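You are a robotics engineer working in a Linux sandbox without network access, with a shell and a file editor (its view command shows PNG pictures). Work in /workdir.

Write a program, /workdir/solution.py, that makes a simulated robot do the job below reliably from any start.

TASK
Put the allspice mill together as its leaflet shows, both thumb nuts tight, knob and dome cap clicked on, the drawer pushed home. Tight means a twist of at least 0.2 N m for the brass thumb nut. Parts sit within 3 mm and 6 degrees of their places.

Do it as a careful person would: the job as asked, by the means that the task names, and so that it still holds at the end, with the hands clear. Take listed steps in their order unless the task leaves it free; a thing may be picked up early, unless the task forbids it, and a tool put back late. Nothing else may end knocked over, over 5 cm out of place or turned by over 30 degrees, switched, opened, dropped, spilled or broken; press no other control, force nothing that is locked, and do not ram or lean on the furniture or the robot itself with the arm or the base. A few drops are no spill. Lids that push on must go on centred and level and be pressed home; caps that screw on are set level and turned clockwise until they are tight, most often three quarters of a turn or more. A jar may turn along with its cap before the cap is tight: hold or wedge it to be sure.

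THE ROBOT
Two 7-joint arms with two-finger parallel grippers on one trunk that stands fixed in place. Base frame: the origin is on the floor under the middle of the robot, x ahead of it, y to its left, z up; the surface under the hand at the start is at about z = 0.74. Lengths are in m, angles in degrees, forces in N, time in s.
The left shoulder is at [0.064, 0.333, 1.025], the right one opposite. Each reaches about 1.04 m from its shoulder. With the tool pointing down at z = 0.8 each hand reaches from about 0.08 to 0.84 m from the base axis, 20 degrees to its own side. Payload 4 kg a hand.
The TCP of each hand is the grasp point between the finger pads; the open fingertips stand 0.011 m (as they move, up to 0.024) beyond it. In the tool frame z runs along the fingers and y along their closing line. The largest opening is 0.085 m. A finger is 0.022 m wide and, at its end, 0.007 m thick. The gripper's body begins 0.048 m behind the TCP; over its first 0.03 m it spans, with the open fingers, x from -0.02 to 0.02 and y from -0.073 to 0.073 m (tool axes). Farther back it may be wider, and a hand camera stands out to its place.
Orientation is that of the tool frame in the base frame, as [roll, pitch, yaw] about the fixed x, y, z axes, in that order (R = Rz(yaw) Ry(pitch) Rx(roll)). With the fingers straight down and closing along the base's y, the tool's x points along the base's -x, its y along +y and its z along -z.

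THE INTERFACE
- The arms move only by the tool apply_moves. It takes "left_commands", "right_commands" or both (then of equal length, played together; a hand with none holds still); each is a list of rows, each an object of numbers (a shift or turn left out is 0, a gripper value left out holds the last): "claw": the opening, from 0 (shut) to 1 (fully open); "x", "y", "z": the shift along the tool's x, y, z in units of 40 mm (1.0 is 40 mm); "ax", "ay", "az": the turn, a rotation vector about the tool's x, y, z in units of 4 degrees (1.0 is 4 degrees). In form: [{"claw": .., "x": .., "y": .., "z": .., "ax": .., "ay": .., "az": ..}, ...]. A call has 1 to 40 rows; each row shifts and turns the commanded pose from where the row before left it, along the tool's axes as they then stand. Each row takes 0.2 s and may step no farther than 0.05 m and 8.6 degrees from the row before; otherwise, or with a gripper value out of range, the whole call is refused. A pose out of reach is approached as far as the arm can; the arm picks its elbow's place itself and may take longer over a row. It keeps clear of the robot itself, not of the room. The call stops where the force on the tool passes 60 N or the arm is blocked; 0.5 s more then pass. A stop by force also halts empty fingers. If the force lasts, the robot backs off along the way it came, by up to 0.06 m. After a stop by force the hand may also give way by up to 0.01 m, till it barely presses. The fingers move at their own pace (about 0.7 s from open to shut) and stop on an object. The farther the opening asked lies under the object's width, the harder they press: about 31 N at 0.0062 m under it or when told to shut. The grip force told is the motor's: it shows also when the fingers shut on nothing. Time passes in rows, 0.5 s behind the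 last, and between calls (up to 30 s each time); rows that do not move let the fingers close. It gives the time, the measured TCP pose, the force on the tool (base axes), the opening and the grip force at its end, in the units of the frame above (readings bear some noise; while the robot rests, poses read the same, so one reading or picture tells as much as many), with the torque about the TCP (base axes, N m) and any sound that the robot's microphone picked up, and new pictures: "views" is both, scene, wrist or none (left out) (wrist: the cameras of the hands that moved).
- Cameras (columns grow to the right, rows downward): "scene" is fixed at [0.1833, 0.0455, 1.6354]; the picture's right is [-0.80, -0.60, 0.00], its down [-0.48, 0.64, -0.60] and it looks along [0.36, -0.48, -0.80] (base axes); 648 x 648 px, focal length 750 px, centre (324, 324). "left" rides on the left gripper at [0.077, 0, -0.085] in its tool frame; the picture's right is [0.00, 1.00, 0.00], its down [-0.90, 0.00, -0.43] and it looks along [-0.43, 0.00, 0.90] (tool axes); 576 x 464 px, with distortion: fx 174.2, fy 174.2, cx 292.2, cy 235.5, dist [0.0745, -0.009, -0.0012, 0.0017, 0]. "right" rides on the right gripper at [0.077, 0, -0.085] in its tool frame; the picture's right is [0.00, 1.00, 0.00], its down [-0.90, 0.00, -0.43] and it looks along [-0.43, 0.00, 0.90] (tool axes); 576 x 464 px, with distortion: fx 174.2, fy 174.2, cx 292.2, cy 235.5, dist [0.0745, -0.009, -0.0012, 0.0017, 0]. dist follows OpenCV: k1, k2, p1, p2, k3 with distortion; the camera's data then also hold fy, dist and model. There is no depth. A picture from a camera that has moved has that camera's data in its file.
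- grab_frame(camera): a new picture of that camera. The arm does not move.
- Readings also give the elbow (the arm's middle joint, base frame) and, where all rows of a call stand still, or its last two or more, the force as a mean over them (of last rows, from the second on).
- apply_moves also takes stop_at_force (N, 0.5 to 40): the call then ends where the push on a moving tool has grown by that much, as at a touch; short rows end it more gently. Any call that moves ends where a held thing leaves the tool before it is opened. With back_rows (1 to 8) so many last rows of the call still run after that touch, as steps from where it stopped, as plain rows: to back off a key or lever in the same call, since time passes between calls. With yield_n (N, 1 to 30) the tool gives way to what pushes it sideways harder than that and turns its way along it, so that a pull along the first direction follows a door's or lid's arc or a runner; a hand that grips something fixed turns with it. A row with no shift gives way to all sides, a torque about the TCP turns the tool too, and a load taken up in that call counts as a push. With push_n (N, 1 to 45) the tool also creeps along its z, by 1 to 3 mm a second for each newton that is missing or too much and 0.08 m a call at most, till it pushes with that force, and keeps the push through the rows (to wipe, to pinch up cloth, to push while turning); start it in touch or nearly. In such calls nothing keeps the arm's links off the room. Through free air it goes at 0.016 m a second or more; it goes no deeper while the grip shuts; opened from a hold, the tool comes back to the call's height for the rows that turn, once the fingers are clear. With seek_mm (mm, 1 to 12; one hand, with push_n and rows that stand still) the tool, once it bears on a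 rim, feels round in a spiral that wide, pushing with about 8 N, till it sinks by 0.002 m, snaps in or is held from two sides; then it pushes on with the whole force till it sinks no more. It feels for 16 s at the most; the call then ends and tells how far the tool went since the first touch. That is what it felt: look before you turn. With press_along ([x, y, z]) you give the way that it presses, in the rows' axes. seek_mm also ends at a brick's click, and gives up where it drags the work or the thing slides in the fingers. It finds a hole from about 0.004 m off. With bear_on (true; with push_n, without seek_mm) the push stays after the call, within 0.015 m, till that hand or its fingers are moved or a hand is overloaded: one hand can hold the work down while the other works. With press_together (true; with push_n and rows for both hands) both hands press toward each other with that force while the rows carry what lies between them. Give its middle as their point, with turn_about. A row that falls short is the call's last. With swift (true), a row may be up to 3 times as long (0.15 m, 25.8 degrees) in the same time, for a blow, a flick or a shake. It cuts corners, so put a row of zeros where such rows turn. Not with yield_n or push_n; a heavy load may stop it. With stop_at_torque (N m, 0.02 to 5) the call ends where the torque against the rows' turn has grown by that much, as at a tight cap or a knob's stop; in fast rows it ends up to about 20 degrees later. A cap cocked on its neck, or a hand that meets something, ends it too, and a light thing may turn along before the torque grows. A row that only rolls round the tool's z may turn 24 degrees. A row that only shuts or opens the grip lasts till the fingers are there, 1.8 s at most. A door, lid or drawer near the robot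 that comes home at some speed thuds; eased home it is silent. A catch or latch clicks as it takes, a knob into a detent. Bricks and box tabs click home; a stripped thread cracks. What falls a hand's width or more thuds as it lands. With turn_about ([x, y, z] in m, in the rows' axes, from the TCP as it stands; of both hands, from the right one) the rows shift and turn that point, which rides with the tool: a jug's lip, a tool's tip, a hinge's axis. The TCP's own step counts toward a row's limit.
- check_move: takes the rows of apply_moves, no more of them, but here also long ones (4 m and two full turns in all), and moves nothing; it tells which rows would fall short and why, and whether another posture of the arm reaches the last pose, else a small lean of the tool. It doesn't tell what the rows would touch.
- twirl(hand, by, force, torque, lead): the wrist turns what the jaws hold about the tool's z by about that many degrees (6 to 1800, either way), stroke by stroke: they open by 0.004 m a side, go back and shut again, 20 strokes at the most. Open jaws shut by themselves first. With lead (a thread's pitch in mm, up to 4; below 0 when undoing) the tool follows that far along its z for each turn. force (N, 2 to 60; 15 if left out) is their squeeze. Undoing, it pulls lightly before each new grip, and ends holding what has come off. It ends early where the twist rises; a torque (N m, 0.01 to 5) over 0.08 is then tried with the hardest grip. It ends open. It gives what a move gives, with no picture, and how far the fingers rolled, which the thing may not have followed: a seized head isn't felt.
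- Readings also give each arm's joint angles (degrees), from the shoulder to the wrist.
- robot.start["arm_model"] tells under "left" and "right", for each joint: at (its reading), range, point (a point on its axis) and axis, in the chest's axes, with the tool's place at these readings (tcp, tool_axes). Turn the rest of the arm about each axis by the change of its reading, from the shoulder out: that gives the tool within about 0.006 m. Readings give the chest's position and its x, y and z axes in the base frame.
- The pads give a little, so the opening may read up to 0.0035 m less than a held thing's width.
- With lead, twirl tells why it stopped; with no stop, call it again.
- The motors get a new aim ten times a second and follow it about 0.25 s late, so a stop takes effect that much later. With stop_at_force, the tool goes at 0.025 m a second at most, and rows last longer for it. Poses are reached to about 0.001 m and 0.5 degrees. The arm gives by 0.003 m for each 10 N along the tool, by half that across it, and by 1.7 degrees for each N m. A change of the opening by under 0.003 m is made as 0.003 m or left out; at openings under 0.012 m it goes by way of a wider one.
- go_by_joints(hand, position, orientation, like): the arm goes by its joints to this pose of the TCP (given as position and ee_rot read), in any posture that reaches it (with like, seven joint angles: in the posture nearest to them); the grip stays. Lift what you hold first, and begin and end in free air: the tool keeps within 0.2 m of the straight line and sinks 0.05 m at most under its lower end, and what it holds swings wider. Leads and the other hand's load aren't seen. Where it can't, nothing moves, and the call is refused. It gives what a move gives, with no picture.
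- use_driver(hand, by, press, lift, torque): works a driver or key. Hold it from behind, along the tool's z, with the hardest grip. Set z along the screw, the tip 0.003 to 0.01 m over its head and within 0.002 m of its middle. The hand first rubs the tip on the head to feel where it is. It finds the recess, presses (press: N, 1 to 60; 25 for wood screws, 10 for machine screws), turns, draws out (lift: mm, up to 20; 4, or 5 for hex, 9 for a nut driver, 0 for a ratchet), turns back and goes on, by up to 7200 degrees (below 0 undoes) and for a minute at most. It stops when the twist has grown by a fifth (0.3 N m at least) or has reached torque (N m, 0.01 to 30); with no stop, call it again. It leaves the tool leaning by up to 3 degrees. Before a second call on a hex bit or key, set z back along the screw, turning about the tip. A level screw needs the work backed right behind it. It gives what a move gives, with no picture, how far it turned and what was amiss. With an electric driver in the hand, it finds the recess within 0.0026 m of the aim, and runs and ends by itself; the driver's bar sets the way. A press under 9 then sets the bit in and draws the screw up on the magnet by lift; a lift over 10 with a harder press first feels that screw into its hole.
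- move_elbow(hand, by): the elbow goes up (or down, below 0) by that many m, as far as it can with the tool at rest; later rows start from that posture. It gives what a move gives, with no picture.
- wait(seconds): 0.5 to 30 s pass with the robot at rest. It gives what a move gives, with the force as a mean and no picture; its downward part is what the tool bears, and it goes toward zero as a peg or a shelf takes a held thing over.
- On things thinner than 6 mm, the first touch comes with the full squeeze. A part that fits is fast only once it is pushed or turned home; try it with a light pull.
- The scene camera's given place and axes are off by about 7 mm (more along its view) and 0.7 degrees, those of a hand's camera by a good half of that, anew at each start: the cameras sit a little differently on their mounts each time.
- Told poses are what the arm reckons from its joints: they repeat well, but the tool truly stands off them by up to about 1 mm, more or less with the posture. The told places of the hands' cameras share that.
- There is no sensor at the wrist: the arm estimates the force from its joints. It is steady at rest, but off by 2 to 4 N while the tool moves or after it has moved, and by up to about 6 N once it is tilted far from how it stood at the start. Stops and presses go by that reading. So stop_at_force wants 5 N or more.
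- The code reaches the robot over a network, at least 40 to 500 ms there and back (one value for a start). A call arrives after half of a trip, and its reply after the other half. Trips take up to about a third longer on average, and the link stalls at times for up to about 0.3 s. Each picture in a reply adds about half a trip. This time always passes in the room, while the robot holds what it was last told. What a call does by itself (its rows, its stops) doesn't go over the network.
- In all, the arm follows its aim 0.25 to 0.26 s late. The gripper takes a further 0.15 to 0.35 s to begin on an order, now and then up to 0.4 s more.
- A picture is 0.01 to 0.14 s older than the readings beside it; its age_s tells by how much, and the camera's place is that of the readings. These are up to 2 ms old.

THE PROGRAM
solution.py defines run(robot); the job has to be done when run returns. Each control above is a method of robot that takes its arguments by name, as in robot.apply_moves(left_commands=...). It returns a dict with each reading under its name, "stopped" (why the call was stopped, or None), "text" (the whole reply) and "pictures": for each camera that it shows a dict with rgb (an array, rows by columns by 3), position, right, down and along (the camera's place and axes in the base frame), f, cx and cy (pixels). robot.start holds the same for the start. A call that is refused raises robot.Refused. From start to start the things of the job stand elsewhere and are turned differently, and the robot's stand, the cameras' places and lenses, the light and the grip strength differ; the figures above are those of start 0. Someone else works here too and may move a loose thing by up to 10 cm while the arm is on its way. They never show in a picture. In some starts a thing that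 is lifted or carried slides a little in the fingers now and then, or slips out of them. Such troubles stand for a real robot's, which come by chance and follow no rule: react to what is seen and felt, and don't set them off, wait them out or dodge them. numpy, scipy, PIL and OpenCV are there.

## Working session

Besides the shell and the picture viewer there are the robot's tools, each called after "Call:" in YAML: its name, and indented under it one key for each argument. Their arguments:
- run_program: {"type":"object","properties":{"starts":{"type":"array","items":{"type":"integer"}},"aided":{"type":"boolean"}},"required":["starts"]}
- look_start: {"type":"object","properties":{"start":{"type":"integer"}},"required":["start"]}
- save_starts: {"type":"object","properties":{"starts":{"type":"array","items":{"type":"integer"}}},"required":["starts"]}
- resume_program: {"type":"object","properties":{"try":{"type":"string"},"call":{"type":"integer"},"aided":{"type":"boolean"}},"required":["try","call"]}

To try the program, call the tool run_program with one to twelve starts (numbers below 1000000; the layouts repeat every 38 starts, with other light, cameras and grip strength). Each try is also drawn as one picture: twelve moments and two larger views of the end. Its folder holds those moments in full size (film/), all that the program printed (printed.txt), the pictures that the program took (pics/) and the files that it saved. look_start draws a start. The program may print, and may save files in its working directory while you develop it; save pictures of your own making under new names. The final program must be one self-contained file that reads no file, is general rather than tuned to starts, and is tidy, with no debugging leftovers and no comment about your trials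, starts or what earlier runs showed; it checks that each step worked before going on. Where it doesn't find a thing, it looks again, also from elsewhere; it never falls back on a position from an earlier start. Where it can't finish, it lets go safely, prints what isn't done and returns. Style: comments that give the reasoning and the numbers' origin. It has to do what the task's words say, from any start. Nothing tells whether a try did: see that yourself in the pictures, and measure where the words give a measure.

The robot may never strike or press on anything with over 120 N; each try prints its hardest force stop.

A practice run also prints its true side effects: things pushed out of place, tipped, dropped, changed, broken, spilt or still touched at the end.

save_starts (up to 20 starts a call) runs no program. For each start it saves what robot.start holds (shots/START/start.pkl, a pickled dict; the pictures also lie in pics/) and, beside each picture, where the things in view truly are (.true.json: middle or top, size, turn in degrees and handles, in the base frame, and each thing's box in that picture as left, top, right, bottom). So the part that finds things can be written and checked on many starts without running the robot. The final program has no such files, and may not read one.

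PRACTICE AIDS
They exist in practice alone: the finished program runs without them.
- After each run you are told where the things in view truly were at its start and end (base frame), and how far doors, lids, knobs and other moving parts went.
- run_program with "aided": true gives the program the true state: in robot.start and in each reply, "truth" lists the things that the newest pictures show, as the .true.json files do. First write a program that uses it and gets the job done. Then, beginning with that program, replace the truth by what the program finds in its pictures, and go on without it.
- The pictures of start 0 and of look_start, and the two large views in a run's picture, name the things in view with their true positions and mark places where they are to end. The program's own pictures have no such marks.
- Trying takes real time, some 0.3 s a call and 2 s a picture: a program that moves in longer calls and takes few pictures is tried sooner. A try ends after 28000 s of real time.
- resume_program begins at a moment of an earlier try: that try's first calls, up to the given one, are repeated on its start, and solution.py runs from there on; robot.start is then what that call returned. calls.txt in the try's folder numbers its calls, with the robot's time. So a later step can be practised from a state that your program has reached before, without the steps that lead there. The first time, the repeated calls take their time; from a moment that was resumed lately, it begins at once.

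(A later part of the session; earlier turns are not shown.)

```bash
cd /workdir; cat src/k_job.py; cat tmp/dbg.py; cat tmp/mock.py
```

```text
# ---------------------------------------------------------------------------
# The job
# ---------------------------------------------------------------------------

# The leaflet's steps. place: of the part's foot in the box's frame; period: the turn after which it fits again;
# rims: how far before its place it has to pass a rim, a pin or a stud; slack: how near it must get by a gentle push;
# on: the part that shows where it has to go; way: in which it goes in; sight: how far before the first rim the hand
# stops to look, so that the camera sees past the held part.
Step = collections.namedtuple('Step', 'name place period rims slack on way sight', defaults=(1.5, None, (0, 0, -1), 25))
STEPS = (
    Step('burr', (0, 0, 68), 180, (7,)),
    Step('spindle', (0, 0, 57), 90, (31, 11)),
    Step('hopper', (0, 0, 68), 15, (107, 7), 3),
    Step('bridge', (0, 0, 114), 180, (61, 19), 2),
    Step('nut', (POST, 0, 128), 15, (5,), 3),
    Step('nut', (-POST, 0, 128), 15, (5,), 3),
    Step('bush', (0, 0, 114), 15, (61, 8), 2, 'bridge'),
    Step('ring', (0, 0, 134), 15, (41,), 2, 'bush'),
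    Step('crank', (0, 0, 149.7), 360, (25,), 2, 'ring'),
    Step('knob', (PIN, 0, 154.5), 15, (14,), 5, 'crank'),  # before the cap, which pressing the knob would lever off
    Step('cap', (0, 0, 164), 15, (11,), 5, 'crank'),
    Step('drawer', (0, -56, 12.7), 360, (67, 56), 5, None, (0, 1, 0), 3),  # as far as the fingers can take it
)
THREAD = 6  # a nut drops onto its stud this far above the bridge, and has to be turned the rest of the way
TIGHT = 0.35  # N m: the 0.2 asked for, and a margin for the arm's rough sense of torque
DRAWER_HOME = flat(0, -31, 12)
DRAWER_KNOB = flat(0, -52.3, 22)  # its tip, in the drawer's frame


def box_room(poses, points):
    """How near the box's square base comes to the points in any of these poses."""
    return min(np.abs(apply(inv(T), points)[:, :2]).max(axis=1).min(initial=np.inf) for T in poses) - 70


def dragged(B, handle, shift):
    """The box's poses as it is dragged by a point on its x axis. It trails, its friction acting 66 mm from its middle."""
    way, steps = [B], int(norm(shift) / 10) + 1
    for _ in range(steps):
        turn = np.degrees(shift / steps @ way[-1][:2, 1] * handle / (handle ** 2 + 66 ** 2))
        way.append(moved(way[-1] @ flat(handle, yaw=turn) @ flat(-handle), (*shift / steps, 0)))
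    return way


class Job(Handling):
    def __init__(self, robot):
        super().__init__(Hand(robot))
        self.mill_rims = np.vstack([Part('box', flat()).points] + [Part(s.name, flat(*s.place)).points for s in STEPS[:-1]])

    def seats(self, step):
        return [self.box.T @ flat(*step.place, yaw) for yaw in range(0, 360, step.period)]

    def seat_cost(self, step, tool, points, B=None):
        """The cost of setting a part into its place with the tool at this pose."""
        B, width = self.box.T if B is None else B, GRIPS[step.name].width + GAP
        start = moved(tool, -(step.rims[0] + step.sight) * B[:3, :3] @ step.way)
        if step.name == 'drawer':
            return sum(self.hand.strain(T, 40) + crowding(T, width, points) for T in (start, tool))
        return max(self.hand.strain(start), self.hand.strain(tool)) + crowding(tool, width, points)

    # --- The box's place

    def workable(self, B, margin=0):
        """Whether the upright hand reaches all over a box that stands at B, with room in front for the drawer."""
        tops = [(0, 0, 245), (POST, 0, 215), (-POST, 0, 215), (PIN, 0, 215)]  # the tool's highest working places
        if min(self.hand.spare(tool_pose(place, 0)) for place in apply(B, tops)) < margin:
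            return False
        x, y, _ = apply(inv(B), self.clutter).T
        if np.any((np.abs(x) < 42 + margin) & (-185 - margin < y) & (y < -70)):
            return False
        step, points = STEPS[-1], np.vstack([self.clutter, apply(B, self.mill_rims)])
        tools = (B @ flat(*step.place) @ grip_pose(GRIPS['drawer'], yaw, tilt) for tilt in (0, -20, -30) for yaw in (90, 270))
        return any(self.seat_cost(step, tool, points, B) < 2 - margin / 10 for tool in tools)

    def box_way(self, handle):
        """The easiest drag that brings the box to a workable place, and the loose parts that are in its way."""
        B, room = self.box.T, 15 if handle else 5  # dragged by a post, it turns by a less sure amount
        light = [p for p in self.loose if p.T[2, 3] < self.table + 2]
        fixed, best = self.obstacles(self.box, *light), (np.inf, [], [])
        fixed = fixed[norm(fixed[:, :2] - B[:2, 3]) < 400]
        for shift in sorted(grid((250, 10), (250, 10)), key=norm):
            if norm(shift) > best[0]:
                break
            way = dragged(B, handle, shift)
            if box_room(way, fixed) > min(room, box_room([B], fixed) - 3) and self.workable(way[-1], 10):
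                crowd = [p for p in light if box_room(way, p.points) < room or box_room(way[-1:], p.points) < room + 7]
                best = min(best, (norm(shift) + 40 * len(crowd), way, crowd), key=lambda b: b[0])
        return best[1:]

    def set_aside(self, part, way):
        """Move a loose part to the nearest open place off the box's way, among the other parts."""
        points, room = self.obstacles(part), part.shape.radius + 40
        laid_out = cv2.convexHull(np.float32([p.T[:2, 3] for p in self.parts]))
        for shift in sorted(grid((400, 20), (400, 20)), key=norm):
            T = moved(part.T, (*shift, 0))
            if (cv2.pointPolygonTest(laid_out, T[:2, 3].tolist(), True) > -50
                    and self.hand.spare(tool_pose(T[:3, 3] + 100 * UP, 0)) > 25
                    and min(box_room(way, T[None, :3, 3]), norm(points[:, :2] - T[:2, 3]).min()) > room):
                self.take(part, [T], self.hand.strain)
                part.home = T
                return self.put_back()

    def shift_box(self):
        """Drag the box to where it can be worked on: by its collar, or by a post if the collar is out of reach."""
        hand, box = self.hand, self.box
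        for _ in range(3):
            if self.workable(box.T):
                return
            handle, box.grip = 0, GRIPS['box']
            if hand.spare(tool_pose(apply(box.T, (0, 0, 90 + HOVER)), 0)) < 0:
                handle = min(around(POST), key=lambda x: norm(apply(box.T, (x, 0, 0)) - hand.shoulder))
                box.grip = Grip(11.5, 90, at=(handle, 0))
            way, crowd = self.box_way(handle)
            if not way:
                return
            for part in crowd:
                self.set_aside(part, way)
            shift = apply(way[-1], (handle, 0, 0)) - apply(way[0], (handle, 0, 0))
            self.take(box, [moved(way[0], shift)], lambda tool: hand.strain(tool, HOVER) + crowding(tool, 60, self.clutter))
            self.held, gripped = None, hand.T
            if apart(box.T, way[0]) < 5:
                hand.go(moved(gripped, shift), 5, stop_at_force=30)  # it slides at about 11 N
                box.T = dragged(box.T, handle, (hand.T - gripped)[:2, 3])[-1]
            self.let_go(box.grip.width)
            views = self.look_round(apply(box.T, (0, 0, 185)), 10)
            box.T, match = fit_upright(best_outlines(views, box.shape, box.T), box.T, 25, 20 if handle else 4)
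            if match < LOOKS['box'].least:
                raise Trouble("the box isn't where it was dragged to")

    # --- Looking at the mill

    def in_the_way(self, view, *without):
        """The shapes that may hide something on the mill."""
        shapes = [(p.shape, p.T) for p in (self.box, *self.placed) if p not in without]
        return shapes + ([(self.held.shape, view.tool @ self.hold)] if self.held else [])

    def outline(self, view, part):
        return [Outline(view, part.shape, part.T, self.in_the_way(view, part))]

    def measure_box(self, view):
        """Measure the box anew from the posture in which the arm is about to work, so that the arm's errors cancel."""
        B, match = fit_upright(self.outline(view, self.box), self.box.T, 5, 2)
        if match > 0.45:
            self.shift_mill(B)
        return match

    def measure_part(self, part, view):
        """Measure a part on the mill: all have some play, and the crank sags by 5 degrees until the cap holds it."""
        if part.name == 'crank':
            T, match = fit(self.outline(view, part), part.T, (1, 1, 0.3, 0, 3, 4), (2, 2, 0, 0, 6, 6))
        else:
            T, match = fit_upright(self.outline(view, part), part.T, 2)
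        if match > 0.3:
            part.T = T
        return match

    def seat_offset(self, step, view):
        """How far the pin or hole that a part has to meet stands off its place."""
        if step.on is None:
            return np.zeros(3)
        part, rim = next(p for p in self.placed if p.name == step.on), np.add(step.place, (0, 0, step.rims[0]))
        if step.name != 'knob':  # the held knob hides most of the crank, which was measured just before
            self.measure_part(part, view)
        beneath = next(s.place for s in STEPS if s.name == step.on)
        return (apply(part.T, rim - beneath) - apply(self.box.T, rim)) * (1, 1, step.name == 'knob')

    # --- Setting a part in

    def aim(self, step):
        """Bring the held part before its place, and measure both there. Gives the place."""
        hand, points = self.hand, self.obstacles(self.held)
        for _ in range(3):
            tools = [T @ inv(self.hold) for T in self.seats(step)]
            index = np.argmin([self.seat_cost(step, T, points) + abs(hand.yaw_at(T) - hand.yaw) / 900 for T in tools])
            self.travel(moved(tools[index], -(step.rims[0] + step.sight) * self.box.T[:3, :3] @ step.way))
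            view = hand.view()
            self.measure_hold(view)
            if self.measure_box(view) < 0.25 and step.name != 'drawer':
                raise Trouble("the box isn't where it was")
            seat = moved(self.seats(step)[index], self.seat_offset(step, view))
            change = inv(tools[index]) @ seat @ inv(self.hold)
            if norm(change[:3, 3]) < 12 and norm(turn_of(change)) < 5:
                break
        return seat

    def set_in(self, step):
        hand, part = self.hand, self.held
        for seek in (3, 4, 5):
            seat, way, hand.heard = self.aim(step), self.box.T[:3, :3] @ step.way, ''
            if self.sink(seat, step.rims, step.slack, seek, way) or self.turn_in(step, seat):
                if step.name not in ('knob', 'cap') or self.snap():
                    return seat
            hand.go(moved(hand.T, -((hand.T @ self.hold - seat)[:3, 3] @ way + step.rims[0] + 3) * way), 10)
        raise Trouble(f"the {part.name} doesn't go into its place")

    def turn_in(self, step, seat):
        """Turn a keyed part to and fro under a light push, so that it drops into its slots or onto its square."""
        hand, sweep = self.hand, dict(burr=12, crank=48).get(step.name)
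        if not sweep or (hand.T @ self.hold - seat)[2, 3] > 16:
            return False
        for turn in (*[sweep / 4] * 4, *[-sweep / 4] * 8):
            axis = flat(*(hand.T @ self.hold)[:3, 3])
            poses = [axis @ flat(yaw=turn * k / 4) @ inv(axis) @ hand.T for k in (1, 2, 3, 4)]
            hand.follow(poses, push_n=5, press_along=(-hand.T[2, :3]).tolist())
            self.check_hold()
            if (hand.T @ self.hold - seat)[2, 3] < 4:
                break
        height = (hand.T @ self.hold - seat)[2, 3]
        hand.follow(between(hand.T, moved(seat @ inv(self.hold), (height + (height > 4)) * UP), turn_step=3))
        return height < 4 and self.sink(seat, (0,), step.slack)

    def snap(self):
        """Push the knob or the cap over its pin until it clicks."""
        hand = self.hand
        for force in (15, 22, 30):
            if 'snap' not in hand.heard:
                hand.go(moved(hand.T, -12 * UP), 1.5, stop_at_force=force)
                self.check_hold()
        return 'snap' in hand.heard

    def place(self, step):
        hand = self.hand
        near = sorted((p for p in self.loose if p.name == step.name), key=lambda p: apart(p.T, self.seats(step)[0]))
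        if not near:
            raise Trouble(f"the {step.name} wasn't found")
        part, points = near[0], self.obstacles(near[0])
        self.take(part, self.seats(step), lambda tool: self.seat_cost(step, tool, points))
        part.T = self.set_in(step)
        self.loose.remove(part)
        self.placed.append(part)
        if step.name == 'bridge':  # the crank's weight will lean the spindle to +x, so use up the play the other way
            hand.go(moved(part.T @ inv(self.hold), -1.2 * self.box.T[:3, 0]))
        if step.name in ('knob', 'cap'):  # pressing has shoved the crank and the spindle aside: draw them back
            off = (self.seats(step)[0] - hand.T @ self.hold)[:3, 3]
            hand.go(moved(hand.T, (*off[:2], 3 if step.name == 'knob' else 1)), 1.5, stop_at_force=15)
        self.let_go(part.grip.width, 50 if step.name == 'drawer' else max(step.rims[0], 40))
        view = hand.view()
        self.measure_box(view)
        self.measure_part(part, view)

    def screw_down(self, step):
        """Turn a nut until the twist rises, and until a fresh grip turns it no farther."""
        hand, nut = self.hand, self.placed[-1]
        points, lowest = self.obstacles(nut), self.seats(step)[0][2, 3] - THREAD + nut.grip.tip + fingertip(nut.grip.width)
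        tool = min((T @ grip_pose(nut.grip, 0, 0) for T in self.seats(step)),
                   key=lambda T: self.seat_cost(step, T, points) + abs(hand.yaw_at(T) - hand.yaw) / 900)
        self.travel(moved(tool, 40 * UP), nut.grip.width + 1.5 * GAP)
        self.measure_box(hand.view())
        place = self.seats(step)[0][:2, 3]
        self.lower(tool_pose((*place, tool[2, 3]), hand.yaw))
        stops = 0
        for _ in range(8):  # a call makes about two of the six turns
            hand.go(tool_pose((*place, max(hand.T[2, 3], lowest)), hand.yaw), 10)
            hand.note(hand.robot.twirl(hand='right', by=1800, force=20, torque=TIGHT, lead=1))
            stops = stops + 1 if 'twist' in str(hand.stopped) else 0
            if stops == 2:
                break
        nut.T = moved(self.seats(step)[0], -THREAD * UP)
        self.let_go(nut.grip.width, 40)
        if stops < 2:
            raise Trouble("a thumb nut doesn't get tight")

    def push_home(self):
        """Push the drawer's knob with the side of the shut fingertips, until the drawer goes no farther."""
        hand, drawer, inward = self.hand, self.placed[-1], self.box.T[:3, 1]
        points, knob = self.obstacles(drawer), self.box.T @ DRAWER_HOME @ DRAWER_KNOB
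        # The fingertips' corners are rounded by 3 mm; the one that leads meets the knob just under its middle.
        tools = [knob @ tool_pose((0, -3, -3), yaw, tilt) @ pose((-side * 8, 0, 3 - fingertip(0)))
                 for tilt in GRIPS['drawer'].tilts for yaw, side in ((90, -1), (270, 1))]
        tool = min(tools, key=lambda T: abs(tool_angles(T)[1]) / 20 + abs(hand.yaw_at(T) - hand.yaw) / 180
                   + sum(hand.strain(P, 45) + crowding(P, 0, points) for P in (T, moved(T, -40 * inward))))
        behind = moved(tool, -40 * inward)
        self.travel(moved(behind, 45 * UP), 0, look=False)
        free = self.lower(behind) and self.lower(moved(tool, 6 * inward), 8, inward)
        short = (tool - hand.T)[:3, 3] @ inward
        hand.go(moved(hand.T, -25 * inward))
        self.rise(60)
        if free or abs(short) > 2.5:
            raise Trouble("the drawer isn't home")
        drawer.T = self.box.T @ DRAWER_HOME

    def attempt(self, action, *arguments):
        """Try something a few times, each time with an empty hand, and from the third on after a new survey."""
        for tried in range(5):
            try:
                if self.held:
                    self.put_back()
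                if tried >= 2 and action != self.survey:
                    self.survey()
                return action(*arguments)
            except Trouble:
                if tried == 4:
                    raise

    def run(self):
        left = read_pose(self.hand.robot.start, 'left')
        self.hand.robot.apply_moves(left_commands=rows_through(left, between(left, tool_pose((350, 300, 1120), 0))))
        self.attempt(self.survey)
        self.attempt(self.shift_box)
        self.work()

    def work(self):
        for step in STEPS[len(self.placed):]:
            self.attempt(self.place, step)
            if step.name == 'nut':
                self.attempt(self.screw_down, step)
        self.attempt(self.push_home)


# ---- debugging aids, not part of the final program
import pickle, traceback, time as _time
np.set_printoptions(precision=2, suppress=True, linewidth=200)
_N={'walnut mill box':'box','ring burr':'burr','burr spindle':'spindle','copper hopper':'hopper','iron bridge':'bridge','brass bush':'bush','red grind ring':'ring','steel crank':'crank','catch drawer':'drawer','brass thumb nut':'nut','black dome cap':'cap','walnut crank knob':'knob'}
_LOG=open('log.txt','w'); _SHOTS=[]; _J=[None]
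def P(*a):
    h=_J[0].hand
    print(f"{h.reply['clock']:.0f}", *a, file=_LOG, flush=True)
def V6(T): return np.r_[T[:3,3],turn_of(T)]
class Spy:
    def __init__(s,r): s.r=r; s.start=r.start; s.Refused=r.Refused; s.n=0
    def __getattr__(s,k):
        f=getattr(s.r,k)
        def g(**kw):
            rep=f(**kw); s.n+=1
            o={a:b for a,b in kw.items() if 'commands' not in a and a!='press_along'}
            rows=kw.get('right_commands') or []
            t=rep.get('text','')
            extra=' | '.join(l for l in t.split('\n') if not l.startswith(('left_','right_','clock','chest','truth')) and l.strip() and 'pics/' not in l and 'joints allow' not in l)[:400].replace('the force on the tool changed by as much as was asked; the commanded pose now lies on the rows\' line, as far along as the tool got','FORCE').replace(' (right hand)','')
            print(f"    #{s.n} {rep.get('clock')} {k} n={len(rows)} {'claw=%.0f'%(rows[0]['claw']*85) if rows and 'claw' in rows[0] else ''} {o} ->", np.array(rep.get('right_position',[0]))*1000, rep.get('right_ee_rot'), 'F',rep.get('right_mean force',rep.get('right_ft_force')),'T',rep.get('right_wrist_torque'),'w',rep.get('right_width'),rep.get('right_grasp_force'),'J',np.round(rep.get('right_joint angles',[0])).astype(int),extra, file=_LOG, flush=True)
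            if k=='twirl': print(rep['clock'],'twirl',rep.get('fingers rolled'),rep.get('strokes'),rep.get('stopped'),rep['right_position'][2],file=_LOG)
            if 'heard' in t: print(rep['clock'],[l for l in t.split('\n') if 'heard' in l],file=_LOG)
            return rep
        return g
def shot(tag,view,items):
    uvs=[]
    for shape,T,hid,held in items:
        o=Outline(view,shape,T,hid,held)
        if len(o.points): uvs.append(o.draw(T)[0])
    if not uvs: return
    size=300; a=uvs[0]; lo=a.min(0)-14; hi=a.max(0)+14; c=(lo+hi)/2; S=size/(hi-lo).max()
    M=np.array([[S,0,size/2-c[0]*S],[0,S,size/2-c[1]*S]])
    im=cv2.warpAffine(view.rgb[...,::-1].copy(),M,(size,size),flags=cv2.INTER_CUBIC); im=(255*(im/255.)**0.7).astype(np.uint8)
    for uv,col in zip(uvs,((0,255,0),(255,0,255),(255,255,0))):
        for p in uv@M[:,:2].T+M[:,2]:
            if abs(p).max()<5000: cv2.circle(im,(int(round(p[0]*4)),int(round(p[1]*4))),3,col,-1,cv2.LINE_AA,2)
    cv2.putText(im,tag,(3,14),0,0.45,(255,255,255),1,cv2.LINE_AA)
    cv2.imwrite(f'z{len(_SHOTS):03d}_{tag.split()[0]}_{tag.split()[1]}.jpg',im,[1,92]); _SHOTS.append(tag)
def keep(tag,j,view,**more):
    d=dict(tag=tag,clock=j.hand.reply['clock'],view={k:(cv2.imencode('.png',v)[1] if k=='rgb' else v) for k,v in view.__dict__.items() if k not in('field','free')},parts=[(p.name,p.T,p in j.placed,p is j.held) for p in j.parts],hold=j.hold,truth=j.hand.reply.get('truth'),**more)
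    pickle.dump(d,open('views.pkl','ab'))
def wrapm(cls,name):
    def deco(f):
        orig=getattr(cls,name); setattr(cls,name,lambda s,*a,**k:f(orig,s,*a,**k))
    return deco
def true_of(j,part):
    c=[t for t in j.hand.reply.get('truth') or [] if _N.get(t['name'])==part.name]
    if not c: return ''
    t=min(c,key=lambda t:norm(np.array(t['centre'][:2])*1000-part.T[:2,3]))
    return f"truth {np.array(t['centre'])*1000} foot {t['foot_top_z'][0]*1000:.0f} yaw {t['yaw']} tilt {t['tilt']}"
def true_hold(j):
    part=j.held; c=[t for t in j.hand.reply.get('truth') or [] if _N.get(t['name'])==part.name]
    if not c: return ''
    T=j.hand.T@j.first_hold; mid=apply(T,(35.5*(part.name=='crank'),0,dict(spindle=58.8,crank=9.4,drawer=20).get(part.name,part.shape.height/2)))
    t=min(c,key=lambda t:norm(np.array(t['centre'])*1000-mid)); d=(np.array(t['centre'])*1000-mid)@j.hand.T[:3,:3]
    return f"TRUE {d.round(1)} tilt {t['tilt']} (thought {lean_of(T):.0f})"+(' SLID' if norm(d)>2.2 or abs(t['tilt']-lean_of(T))>2 else '')
@wrapm(Bench,'survey')
def _(o,j):
    o(j); P('mount',V6(inv(TOLD_MOUNT)@j.hand.mount),'table %.1f'%j.table,'bias',np.median(j.hand.biases,axis=0),'cpu %.0f'%_time.process_time())
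    P(len(j.parts),' '.join(f'{p.name} {p.T[0,3]:.0f},{p.T[1,3]:.0f},{yaw_of(p.T):.0f};' for p in j.parts))
    if j.sweeps==1: dump(j,'bench.pkl')
def dump(j,fn): pickle.dump(dict(parts=[(p.name,p.T) for p in j.parts],clutter=j.clutter,table=j.table,mount=j.hand.mount,start={k:v for k,v in j.hand.robot.start.items() if k!='pictures'}),open(fn,'wb'))
def state(j):
    d={k:v for k,v in j.__dict__.items() if k!='hand'}; ps=lambda p:p and (p.name,p.T,p.home,p.lost)
    d.update(box=ps(j.box),placed=[ps(p) for p in j.placed],loose=[ps(p) for p in j.loose],held=None,n=j.hand.robot.n,mount=j.hand.mount,biases=j.hand.biases[-9:])
    pickle.dump(d,open(f'state{j.hand.robot.n}.pkl','wb')); P('STATE at call',j.hand.robot.n,'placed',len(j.placed))
@wrapm(Job,'attempt')
def _(o,j,*a):
    if j.box: state(j)
    return o(j,*a)
@wrapm(Bench,'spot')
def _(o,j,part,view):
    keep('spot',j,view,name=part.name); T=part.T; r=o(j,part,view)
    m=recognise([view],part.name,part.T,1)[0]
    P('spot',part.name,r,'merit %.2f'%m,'moved',(part.T-T)[:2,3],'%.1f'%yaw_of(inv(T)@part.T),'tool yaw %.0f tilt %.0f'%(j.hand.yaw,j.hand.tilt),'' if r else true_of(j,part))
    shot(f'spot {part.name} {m:.2f}',view,[(part.shape,part.T,(),False)]); return r
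@wrapm(Handling,'fit_hold')
def _(o,j,views):
    view=views[-1]; keep('hold',j,view,name=j.held.name,first=j.first_hold); k,s,g=o(j,views); pads=flat(z=fingertip(j.hand.width)-5)
    f=lambda H:V6(inv(pads)@H@inv(j.first_hold)@pads)[[0,2,4]].round(1)
    P('hold',j.held.name,len(views),'kept',f(k),'slid',f(s),'gain %.2f'%g,'w %.1f'%j.hand.width,'yaw %.0f tilt %.0f'%(j.hand.yaw,j.hand.tilt),true_hold(j))
    hid=[(Shape(*gripper_blocks(j.held.grip.width)),view.tool)]
    shot(f'hold {j.held.name} {g:.2f}',view,[(j.held.shape,view.tool@H,hid,True) for H in ((k,s) if g>0.03 else (k,))]); return k,s,g
@wrapm(Job,'measure_box')
def _(o,j,view):
    B=j.box.T; m=o(j,view); P('box q %.2f'%m,(j.box.T-B)[:2,3],'%.2f'%yaw_of(inv(B)@j.box.T)); return m
@wrapm(Job,'measure_part')
def _(o,j,part,view):
    keep('check',j,view,name=part.name); m=o(j,part,view); P('part',part.name,'q %.2f'%m,V6(inv(j.box.T)@part.T).round(1),true_of(j,part))
    shot(f'part {part.name} {m:.2f}',view,[(part.shape,part.T,j.in_the_way(view,part),False)]); return m
@wrapm(Handling,'sink')
def _(o,j,seat,*a):
    n=j.hand.robot.n; r=o(j,seat,*a); P('sink',j.held.name,r,'calls',j.hand.robot.n-n,'off (box frame)',((j.hand.T@j.hold-seat)[:3,3]@j.box.T[:3,:3]).round(1)); return r
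@wrapm(Job,'box_way')
def _(o,j,hd):
    t=_time.process_time(); w,c=o(j,hd); P('box way',hd,w and ((w[-1]-j.box.T)[:2,3],yaw_of(inv(j.box.T)@w[-1])),[p.name for p in c],'cpu %.1f'%(_time.process_time()-t)); return w,c
_ti=Trouble.__init__
def _t(s,m): P('TROUBLE',m); _ti(s,m)
Trouble.__init__=_t
def run(robot):
    j=_J[0]=Job(Spy(robot))
    try: j.run()
    except Exception: traceback.print_exc(file=_LOG); print(traceback.format_exc()[-300:])
    P('end cpu %.0f'%_time.process_time()); _LOG.close()

def resumed(robot,folder,n):
    """A Job in the state that an earlier try had at call n."""
    b=pickle.load(open(f'/workdir/runs/{folder}/bench.pkl','rb')); spy=Spy(robot); spy.start={**b['start'],**robot.start}; spy.n=n
    j=_J[0]=Job(spy); d=pickle.load(open(f'/workdir/runs/{folder}/state{n}.pkl','rb'))
    def mk(t): p=Part(t[0],t[1]); p.home,p.lost=t[2:]; return p
    j.hand.mount,j.hand.biases=d.pop('mount'),d.pop('biases'); d.pop('mill_rims'); j.__dict__.update(d)
    j.box=mk(j.box); j.placed=[mk(t) for t in j.placed]; j.loose=[mk(t) for t in j.loose]; pickle.dump(b,open('bench.pkl','wb'))
    return j
import sys,os,pickle; sys.path.insert(0,'/workdir'); os.makedirs('/tmp/mock',exist_ok=True); os.chdir('/tmp/mock')
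import solution as S, numpy as np
from solution import *
L=pickle.load(open('/workdir/runs/013_start8/log.pkl','rb'))
class R:
    class Refused(Exception): pass
    def __init__(s):
        s.start=pickle.load(open('/workdir/shots/8/start.pkl','rb')); s.T=read_pose(s.start,'right'); s.w=85; s.t=0; s.j7=-150
    def rep(s):
        return dict({'right_joint angles':[0]*6+[s.j7]},clock=s.t,right_position=s.T[:3,3]/1000,right_ee_rot=Rotation.from_matrix(s.T[:3,:3]).as_euler('xyz',degrees=True),right_ft_force=[0,0,0],right_wrist_torque=[0,0,0],right_width=s.w/1000,stopped=None,text='heard: snap')
    def apply_moves(s,right_commands=(),**k):
        assert len(right_commands)<=40
        for r in right_commands:
            sh=np.array([r[a] for a in 'xyz'])*40; tu=np.array([r['a'+a] for a in 'xyz'])*4
            assert norm(sh)<=50 and (norm(tu)<=8.6 or norm(tu[:2])+norm(sh)<1e-6 and norm(tu)<=24),(sh,tu)
            s.T=s.T@pose(sh,tu); s.t+=.2; s.j7-=tu[2]
            if 'claw' in r: w=r['claw']*85; s.w=(w+8 if w else 7) if w<s.w-12 and w<60 and len(right_commands)==1 else w
        s.t+=.8
        return s.rep()
    def twirl(s,**k): return {**s.rep(),'stopped':'the twist rose'}
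n=[0]
def view(h):
    i=n[0]; n[0]+=1
    r=L[[0,1,2,3,4,5,6,7,9,10,11,12,13,14,15,16,17,18,19][i]][1] if i<19 else min(L,key=lambda l:apart(read_pose(l[1],'right'),h.T))[1]
    v=View(r['pictures']['right'],85,h.mount); h.biases.append(np.zeros(3))
    if i>=19: v.tool=h.T
    return v
Hand.view=view
Bench.spot=lambda *a:True
Bench.check_hold=lambda *a:None
_h=Job.measure_hold
def mh(j,v): H=j.hold; _h(j,v); j.hold=H
Job.measure_hold=mh
_b=Job.measure_box
def mb(j,v): B=j.box.T; _b(j,v); j.shift_mill(B); return 1
Job.measure_box=mb
S.fit_upright0=S.fit_upright
S.fit_upright=lambda o,T,r,t=0:(T,1) if r==25 else S.fit_upright0(o,T,r,t)
S.run(R())
import resource; print('maxrss MB',resource.getrusage(resource.RUSAGE_SELF).ru_maxrss/1024)
```

```bash
cd /workdir; ls tmp/*.py | tr '\n' ' '; tail -60 solution.py; cat tmp/n1.py; cat tools/lt.py; cat tmp/ed1.py | head -20
```

```text
tmp/bp.py tmp/bp2.py tmp/cl.py tmp/cl2.py tmp/d1.py tmp/d2.py tmp/d3.py tmp/d4.py tmp/d5.py tmp/dbg.py tmp/ed1.py tmp/g1.py tmp/g2.py tmp/g3.py tmp/g4.py tmp/g5.py tmp/h1.py tmp/h2.py tmp/h3.py tmp/lug.py tmp/mock.py tmp/n1.py tmp/o1.py tmp/o2.py tmp/q.py tmp/st1.py tmp/x1.py tmp/x2.py tmp/x3.py tmp/x4.py tmp/x5.py     B=j.box.T; m=o(j,view); P('box q %.2f'%m,(j.box.T-B)[:2,3],'%.2f'%yaw_of(inv(B)@j.box.T)); return m
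@wrapm(Job,'measure_part')
def _(o,j,part,view):
    keep('check',j,view,name=part.name); m=o(j,part,view); P('part',part.name,'q %.2f'%m,V6(inv(j.box.T)@part.T).round(1),true_of(j,part))
    shot(f'part {part.name} {m:.2f}',view,[(part.shape,part.T,j.in_the_way(view,part),False)]); return m
@wrapm(Handling,'sink')
def _(o,j,seat,*a):
    n=j.hand.robot.n; r=o(j,seat,*a); P('sink',j.held.name,r,'calls',j.hand.robot.n-n,'off (box frame)',((j.hand.T@j.hold-seat)[:3,3]@j.box.T[:3,:3]).round(1)); return r
@wrapm(Job,'box_way')
def _(o,j,hd):
    t=_time.process_time(); w,c=o(j,hd); P('box way',hd,w and ((w[-1]-j.box.T)[:2,3],yaw_of(inv(j.box.T)@w[-1])),[p.name for p in c],'cpu %.1f'%(_time.process_time()-t)); return w,c
_ti=Trouble.__init__
def _t(s,m): P('TROUBLE',m); _ti(s,m)
Trouble.__init__=_t
def run(robot):
    j=_J[0]=Job(Spy(robot))
    try: j.run()
    except Exception: traceback.print_exc(file=_LOG); print(traceback.format_exc()[-300:])
    P('end cpu %.0f'%_time.process_time()); _LOG.close()

def resumed(robot,folder,n):
    """A Job in the state that an earlier try had at call n."""
    b=pickle.load(open(f'/workdir/runs/{folder}/bench.pkl','rb')); spy=Spy(robot); spy.start={**b['start'],**robot.start}; spy.n=n
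    j=_J[0]=Job(spy); d=pickle.load(open(f'/workdir/runs/{folder}/state{n}.pkl','rb'))
    def mk(t): p=Part(t[0],t[1]); p.home,p.lost=t[2:]; return p
    j.hand.mount,j.hand.biases=d.pop('mount'),d.pop('biases'); d.pop('mill_rims'); j.__dict__.update(d)
    j.box=mk(j.box); j.placed=[mk(t) for t in j.placed]; j.loose=[mk(t) for t in j.loose]; pickle.dump(b,open('bench.pkl','wb'))
    return j

def run(robot):
    j=resumed(robot,'020_start78',76); hand=j.hand; R=hand.robot
    def tr(tag):
        rep=R.grab_frame(camera='right'); c=[t for t in rep.get('truth') or [] if t['name']=='brass thumb nut' and t['centre'][2]>0.8]
        P(tag,[(t['centre'],t['yaw'],t['foot_top_z']) for t in c])
    def tz(tag):
        hand.note(R.wait(seconds=0.6)); P(tag,'Tz',hand.reply['right_wrist_torque'][2],'yaw %.1f'%hand.yaw,'z %.1f'%hand.T[2,3],'w %.1f'%hand.width)
    try:
        place=j.box.T@flat(POST,0,122); z=place[2,3]+3+fingertip(26); xy=place[:2,3]
        mid=hand.middle_yaw(place)
        def roll(to,step=23,dz=0,**o):
            n=int(np.ceil(abs(to-hand.yaw)/step)); d=(to-hand.yaw)/n
            rows=[dict(az=-d/4,z=0.0) for _ in range(n)]
            hand.note(R.apply_moves(right_commands=rows,**o))
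        def centre(w): hand.follow(between(hand.T,tool_pose((*xy,z),hand.yaw)),w)
        centre(34); tr('start')
        for k in range(10):
            roll(mid+135); centre(34); tz('open'); hand.grip(16); tz('shut')
            y0=hand.yaw; roll(mid-135,stop_at_torque=0.2); st=hand.stopped; P('stroke',k,'%.0f'%(y0-hand.yaw),st,hand.reply['right_wrist_torque']); tz('held')
            hand.grip(34); tz('released'); tr('after')
            if st and k>3: break
        for th in (0.15,0.2,0.25,0.3,0.35,0.45):
            roll(mid+20); centre(34); hand.grip(16); tz('shut')
            y0=hand.yaw; roll(mid-40,step=3,stop_at_torque=th); P('slow',th,'%.0f'%(y0-hand.yaw),hand.stopped,hand.reply['right_wrist_torque']); tz('held')
            hand.grip(34); tz('released'); tr('after')
        roll(mid+20); centre(34); hand.grip(16); tz('shut')
        for k in range(8):
            roll(hand.yaw-3,step=3); P('inc',hand.reply['right_wrist_torque'][2],'%.1f'%hand.yaw)
        hand.grip(34); tz('released'); tr('after')
    except Exception: traceback.print_exc(file=_LOG)
    _LOG.close()
import pickle,glob,re,numpy as np
for f in sorted(glob.glob('runs/017_start*')+glob.glob('runs/020_start*')+glob.glob('runs/016_start*')):
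    try: fh=open(f+'/views.pkl','rb')
    except: continue
    seq={}
    while True:
        try: d=pickle.load(fh)
        except EOFError: break
        for t in d['truth'] or []:
            if t['name']=='brass thumb nut' and 0.86<t['centre'][2]<0.88:
                k=next((k for k in seq if np.hypot(k[0]-t['centre'][0],k[1]-t['centre'][1])<0.02),tuple(t['centre'][:2]))
                v=(round(t['centre'][2]*1000),t['yaw'])
                if not seq.get(k) or seq[k][-1]!=v: seq.setdefault(k,[]).append(v)
    L=open(f+'/log.txt').read()
    g=[float(x) for x in re.findall(r'w 0.025\d* (\d+\.\d+)',L) if float(x)>10]
    tw=[('T' if 'twist' in l else '-')+l.split()[2].split('.')[0] for l in L.split('\n') if re.match(r'[\d.]+ twirl',l)]
    print(f[5:],'grip %.0f'%np.median(g) if g else '',[ (s[0],s[-1],'over',(s[0][1]-s[-1][1])%360) for s in seq.values()],' '.join(tw[:22]))
# lt.py folder t0 t1 [flags: j=joints, t=torque, n=no calls]: compact log between two clock times
import sys,re
f,t0,t1=sys.argv[1],float(sys.argv[2]),float(sys.argv[3]); fl=sys.argv[4] if len(sys.argv)>4 else ''
for l in open(f'/workdir/runs/{f}/log.txt'):
    m=re.match(r'\s*(#\d+ )?(\d+\.?\d*) ',l)
    if not m or not t0<=float(m[2])<=t1 or (m[1] and 'n' in fl) or "['heard" in l or 'STATE' in l: continue
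    l=re.sub(r'\s+',' ',l.strip()).replace('apply_moves ','').replace("'",'').replace(', ',',').replace('[ ','[').replace('{views: wrist}','').replace('{}','').replace('stop_at_force: ','sf').replace('; the commanded pose is now the measured one','')
    if 'j' not in fl: l=re.sub(r' J \[.*?\]','',l)
    if 't' not in fl: l=re.sub(r' T \[.*?\]','',l)
    print(re.sub(r' +',' ',l)[:260])
def sub(fn, old, new):
    s=open(fn).read()
    assert s.count(old)==1, (fn, s.count(old), old)
    open(fn,'w').write(s.replace(old,new))
def cut(fn, start, end, new):
    s=open(fn).read(); a=s.index(start); b=s.index(end,a) if end else len(s)
    open(fn,'w').write(s[:a]+new+s[b:])
```

```bash
cd /workdir; grep -v '^    #' runs/021_start78/log.txt | head -70 | cut -c1-200; grep '^    #' runs/021_start78/log.txt | sed -n '1,12p' | cut -c1-330
```

```text
200 start [([0.659, -0.421, 0.875], -179.0, [0.868, 0.882])]
204 open Tz 0.02 yaw 306.4 z 888.8 w 33.7
206 shut Tz 0.03 yaw 306.4 z 888.9 w 25.6
212 stroke 0 270 None [-0.09, -0.09, -0.17]
213 held Tz -0.15 yaw 36.9 z 888.4 w 25.6
216 released Tz -0.15 yaw 36.9 z 889.3 w 34.4
216 after [([0.659, -0.421, 0.874], -90.0, [0.867, 0.881])]
223 open Tz -0.14 yaw 306.7 z 888.8 w 34.4
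226 shut Tz -0.15 yaw 306.7 z 888.8 w 25.6
232 stroke 1 208 stopped in row 10 (right hand): the torque grew by the amount asked; the commanded pose is now the measured one [-0.21, 0.02, 0.05]
233 held Tz 0.03 yaw 98.4 z 888.2 w 25.6
235 released Tz 0.04 yaw 98.4 z 888.2 w 34.4
235 after [([0.659, -0.421, 0.874], 60.0, [0.867, 0.881])]
241 open Tz -0.08 yaw 306.7 z 890.0 w 34.4
244 shut Tz -0.07 yaw 306.7 z 890.1 w 25.6
248 stroke 2 270 None [-0.21, 0.07, -0.07]
250 held Tz -0.07 yaw 36.4 z 889.1 w 25.6
252 released Tz -0.13 yaw 36.5 z 889.5 w 34.4
252 after [([0.659, -0.421, 0.873], 148.0, [0.866, 0.88])]
259 open Tz 0.0 yaw 306.8 z 889.1 w 34.4
262 shut Tz 0.0 yaw 306.8 z 889.2 w 25.6
267 stroke 3 270 None [-0.12, 0.12, -0.23]
268 held Tz -0.23 yaw 36.6 z 888.1 w 25.2
271 released Tz -0.24 yaw 36.6 z 888.1 w 34.0
271 after [([0.659, -0.421, 0.872], -125.0, [0.865, 0.879])]
278 open Tz -0.03 yaw 306.9 z 889.3 w 34.0
281 shut Tz 0.0 yaw 307.0 z 889.6 w 25.2
285 stroke 4 271 None [-0.06, 0.0, -0.09]
287 held Tz -0.12 yaw 36.5 z 888.5 w 25.2
289 released Tz -0.1 yaw 36.5 z 889.0 w 34.4
289 after [([0.659, -0.421, 0.871], -37.0, [0.864, 0.878])]
296 open Tz -0.11 yaw 306.9 z 889.0 w 34.4
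299 shut Tz -0.12 yaw 306.9 z 889.0 w 25.2
305 stroke 5 270 None [-0.16, 0.03, -0.06]
306 held Tz -0.07 yaw 36.8 z 888.2 w 25.2
308 released Tz -0.07 yaw 36.8 z 889.1 w 34.0
308 after [([0.659, -0.421, 0.871], 53.0, [0.864, 0.878])]
315 open Tz -0.08 yaw 306.4 z 888.7 w 34.0
318 shut Tz -0.11 yaw 306.4 z 888.9 w 25.2
323 stroke 6 269 None [0.14, -0.08, -0.21]
324 held Tz -0.21 yaw 37.1 z 887.9 w 25.2
326 released Tz -0.15 yaw 37.1 z 889.0 w 34.4
326 after [([0.659, -0.421, 0.87], 143.0, [0.863, 0.877])]
333 open Tz -0.08 yaw 306.3 z 889.3 w 34.4
336 shut Tz -0.14 yaw 306.8 z 889.4 w 25.2
342 stroke 7 271 None [0.0, 0.07, -0.04]
343 held Tz -0.07 yaw 36.2 z 888.3 w 25.2
346 released Tz -0.1 yaw 35.9 z 888.3 w 34.4
346 after [([0.659, -0.421, 0.869], -128.0, [0.862, 0.876])]
353 open Tz -0.09 yaw 307.2 z 888.9 w 34.4
356 shut Tz -0.07 yaw 307.2 z 888.9 w 25.2
357 stroke 8 73 stopped in row 4 (right hand): the torque grew by the amount asked; the commanded pose is now the measured one [-0.24, 0.13, 0.0]
359 held Tz -0.01 yaw 234.4 z 888.7 w 25.2
361 released Tz 0.02 yaw 234.4 z 888.7 w 34.4
361 after [([0.659, -0.421, 0.869], 159.0, [0.862, 0.876])]
366 shut Tz 0.04 yaw 192.0 z 889.0 w 25.9
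373 slow 0.15 60 None [-0.01, 0.1, 0.15]
374 held Tz 0.07 yaw 131.8 z 889.0 w 25.9
377 released Tz 0.03 yaw 131.6 z 889.0 w 34.0
377 after [([0.659, -0.421, 0.869], 158.0, [0.862, 0.876])]
382 shut Tz -0.09 yaw 191.8 z 888.6 w 25.9
383 slow 0.2 5 stopped in row 3 (right hand): the torque grew by the amount asked; the commanded pose is now the measured one [-0.09, -0.08, -0.2]
384 held Tz -0.11 yaw 186.5 z 888.6 w 25.9
386 released Tz -0.06 yaw 186.5 z 888.6 w 34.0
386 after [([0.659, -0.421, 0.869], 158.0, [0.862, 0.876])]
391 shut Tz -0.05 yaw 192.0 z 889.2 w 25.9
394 slow 0.25 20 stopped in row 9 (right hand): the torque grew by the amount asked; the commanded pose is now the measured one [-0.35, -0.01, -0.12]
396 held Tz -0.05 yaw 171.6 z 889.1 w 25.2
398 released Tz -0.06 yaw 171.6 z 889.1 w 34.4
398 after [([0.659, -0.421, 0.869], 158.0, [0.862, 0.876])]
    #77 199.6 apply_moves n=1 claw=34 {} -> [ 659.6 -421.5  889.6] [-179.9, 0.5, 53.3] F [0.9, 0.2, 0.5] T [0.03, 0.0, 0.0] w 0.0337 0.1 J [-4 48 11 62 -8 71 67] 
    #78 None grab_frame n=0  {'camera': 'right'} -> [0] None F None T None w None None J [0] taken
    #79 201.5 apply_moves n=4  {} -> [ 659.5 -422.2  889.8] [-179.9, 0.0, 126.5] F [0.5, 1.5, -0.1] T [-0.23, 0.04, -0.01] w 0.0337 0.1 J [-27  55 -46  61  37  77 114] 
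    #80 202.4 apply_moves n=1 claw=34 {} -> [ 659.6 -421.9  888.9] [-179.9, 0.0, 126.4] F [0.7, 1.2, -0.2] T [-0.19, 0.09, 0.02] w 0.0337 0.1 J [-27  55 -45  61  37  77 114] 
    #81 203.6 wait n=0  {'seconds': 0.6} -> [ 659.6 -421.7  888.8] [-179.9, 0.0, 126.4] F [0.74, 1.17, -0.1] T [-0.19, 0.08, 0.02] w 0.0337 0.0 J [-27  55 -45  61  37  77 114] 
    #82 205.1 apply_moves n=1 claw=16 {} -> [ 659.6 -421.7  888.9] [-179.9, 0.0, 126.4] F [0.83, 1.2, -0.06] T [-0.2, 0.09, 0.01] w 0.0256 23.6 J [-27  55 -45  61  37  77 114] 
    #83 206.3 wait n=0  {'seconds': 0.6} -> [ 659.6 -421.7  888.9] [-179.9, 0.0, 126.4] F [0.93, 1.25, 0.01] T [-0.18, 0.08, 0.03] w 0.0256 23.2 J [-27  55 -45  61  37  77 114] 
    #84 211.8 apply_moves n=12  {'stop_at_torque': 0.2} -> [ 659.7 -421.   888.4] [179.8, 0.0, -143.2] F [-0.6, 0.7, -1.5] T [-0.09, -0.09, -0.17] w 0.0256 23.4 J [  15   57   58   64  -46   81 -108] 
    #85 213.0 wait n=0  {'seconds': 0.6} -> [ 659.7 -421.   888.4] [179.8, 0.0, -143.1] F [-0.51, 0.97, -2.14] T [-0.1, -0.04, -0.15] w 0.0256 23.6 J [  15   57   58   64  -46   81 -108] 
    #86 215.0 apply_moves n=1 claw=34 {} -> [ 659.2 -421.   889.1] [179.8, 0.0, -143.1] F [-0.21, 1.38, -1.2] T [-0.24, -0.1, -0.15] w 0.0344 0.1 J [  15   57   58   64  -46   82 -108] 
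    #87 216.3 wait n=0  {'seconds': 0.6} -> [ 659.3 -421.1  889.3] [179.8, 0.0, -143.1] F [0.08, 1.66, -0.29] T [-0.21, -0.09, -0.15] w 0.0344 0.1 J [  15   57   58   64  -46   82 -108] 
    #88 None grab_frame n=0  {'camera': 'right'} -> [0] None F None T None w None None J [0] taken
```

```bash
cd /workdir; for s in 76 89 90 60 62 84; do echo == $s; grep -v '^    #' runs/020_start$s/log.txt | grep -n -E 'part (crank|knob|cap)|sink (crank|knob|cap)|heard' | head -12 | cut -c1-190; done
```

```text
== 76
101:1246 sink crank True calls 3 off (box frame) [-0.7  0.6 -0.3]
103:1250 part crank q 0.57 [ -0.1   0.8 149.7  -0.    4.2   4.2] truth [ 656. -408.  897.] foot 883 yaw -88.0 tilt 5
108:1269 sink knob True calls 3 off (box frame) [0.5 0.3 0. ]
109:1273.5 ['heard: snap']
111:1279 part knob q 0.50 [ 73.1   7.6 149.2   0.    0.   90. ] truth [ 659. -444.  903.] foot 887 yaw 1.0 tilt 7
116:1292 part crank q 0.71 [ -1.3  -0.1 149.9  -0.1   6.8   5.2] truth [ 656. -407.  896.] foot 882 yaw -87.0 tilt 7
117:1296 sink cap True calls 3 off (box frame) [-0.5 -0.   1. ]
118:1298.6 ['heard: snap']
120:1302 part cap q 0.55 [  1.   0. 164.   0.   0.  90.] truth [ 654. -373.  913.] foot 904 yaw 5.0 tilt 1
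== 89
83:1074 sink crank True calls 3 off (box frame) [-0.  -0.1 -0.2]
85:1077 part crank q 0.52 [  0.1   0.  149.8   0.    0.9  -1.2] truth [ 648. -392.  898.] foot 887 yaw -91.0 tilt 2
90:1098 sink knob True calls 3 off (box frame) [ 0.6 -0.4 -1.3]
91:1102.5 ['heard: snap']
93:1108 part knob q 0.34 [ 74.2  -0.7 153.5   0.    0.   90. ] truth [ 648. -429.  902.] foot 887 yaw 162.0 tilt 6
99:1127 part crank q 0.72 [  0.   -0.1 150.    0.    2.7  -0.8] truth [ 648. -392.  896.] foot 882 yaw -91.0 tilt 6
100:1132 sink cap True calls 3 off (box frame) [-0.6  0.1  0.7]
101:1134.3 ['heard: snap']
103:1138 part cap q 0.65 [  0.3  -0.5 164.    0.    0.  105. ] truth [ 648. -357.  913.] foot 904 yaw -173.0 tilt 1
== 90
79:691 sink crank False calls 5 off (box frame) [-0.9  3.5 25.2]
83:712 sink crank True calls 5 off (box frame) [-5.7  1.5  0.3]
85:714 part crank q 0.56 [  3.3   0.5 149.9  -0.   -6.3   0.5] truth [ 652. -556.  896.] foot 883 yaw -91.0 tilt 5
90:730 sink knob True calls 3 off (box frame) [-0.6 -0.1 -1.4]
91:736.8 ['heard: snap']
93:742 part knob q 0.17 [ 72.8   1.1 162.5   0.    0.  135. ] truth [ 650. -593.  903.] foot 887 yaw -127.0 tilt 5
99:758 part crank q 0.63 [  2.3   0.6 150.    0.2  -9.5  -3.4] truth [ 651. -556.  896.] foot 883 yaw -92.0 tilt 5
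100:761 sink cap True calls 3 off (box frame) [0.8 0.5 0.8]
101:763.4 ['heard: snap']
103:767 part cap q 0.68 [  0.5   0.8 164.    0.    0.   90. ] truth [ 652. -520.  913.] foot 904 yaw -170.0 tilt 1
== 60
84:768 sink crank True calls 3 off (box frame) [ 0.6  0.4 -0.1]
86:770 part crank q 0.64 [ -0.5   0.  149.8   0.    4.7   0.4] truth [ 606. -255.  896.] foot 883 yaw 94.0 tilt 5
91:786 sink knob True calls 3 off (box frame) [ 0.6 -0.9  1.4]
92:790.6 ['heard: snap']
94:795 part knob q 0.74 [ 72.7   0.2 148.6  -0.   -0.  -90. ] truth [ 604. -218.  903.] foot 887 yaw 71.0 tilt 6
99:807 part crank q 0.55 [  0.5   0.1 149.7   0.    6.    0.9] truth [ 606. -255.  896.] foot 882 yaw 94.0 tilt 6
100:811 sink cap True calls 3 off (box frame) [-1.3 -0.2  1.1]
101:813.6 ['heard: snap']
103:817 part cap q 0.75 [  0.5   0.1 164.   -0.   -0.  -90. ] truth [ 608. -291.  913.] foot 904 yaw -175.0 tilt 1
== 62
82:762 sink crank True calls 3 off (box frame) [-0.4  0.1  0.1]
84:764 part crank q 0.63 [  1.    0.1 149.9   0.   -1.3  -0.2] truth [ 464. -215.  896.] foot 883 yaw 38.0 tilt 5
89:786 sink knob True calls 3 off (box frame) [-0.4 -1.  -1.4]
98:815 sink knob True calls 3 off (box frame) [-0.2 -0.2 -1.2]
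102:833 sink knob True calls 3 off (box frame) [ 0.1 -0.4 -1.6]
105:852 sink knob True calls 3 off (box frame) [ 0.2  0.2 -1.6]
== 84
113:1860 sink crank True calls 5 off (box frame) [-4.5  0.6  0.3]
115:1862 part crank q 0.47 [  0.8  -1.  149.9  -0.   -6.3   2.7] truth [ 565. -424.  897.] foot 886 yaw 84.0 tilt 3
120:1882 sink knob True calls 3 off (box frame) [-0.3  0.1 -1.2]
127:1903 sink knob True calls 3 off (box frame) [ 0.   0.2 -1.1]
130:1917 sink knob True calls 3 off (box frame) [ 0.2  0.3 -0.5]
134:1938 sink knob True calls 3 off (box frame) [-0.3 -0.4 -1.7]
```

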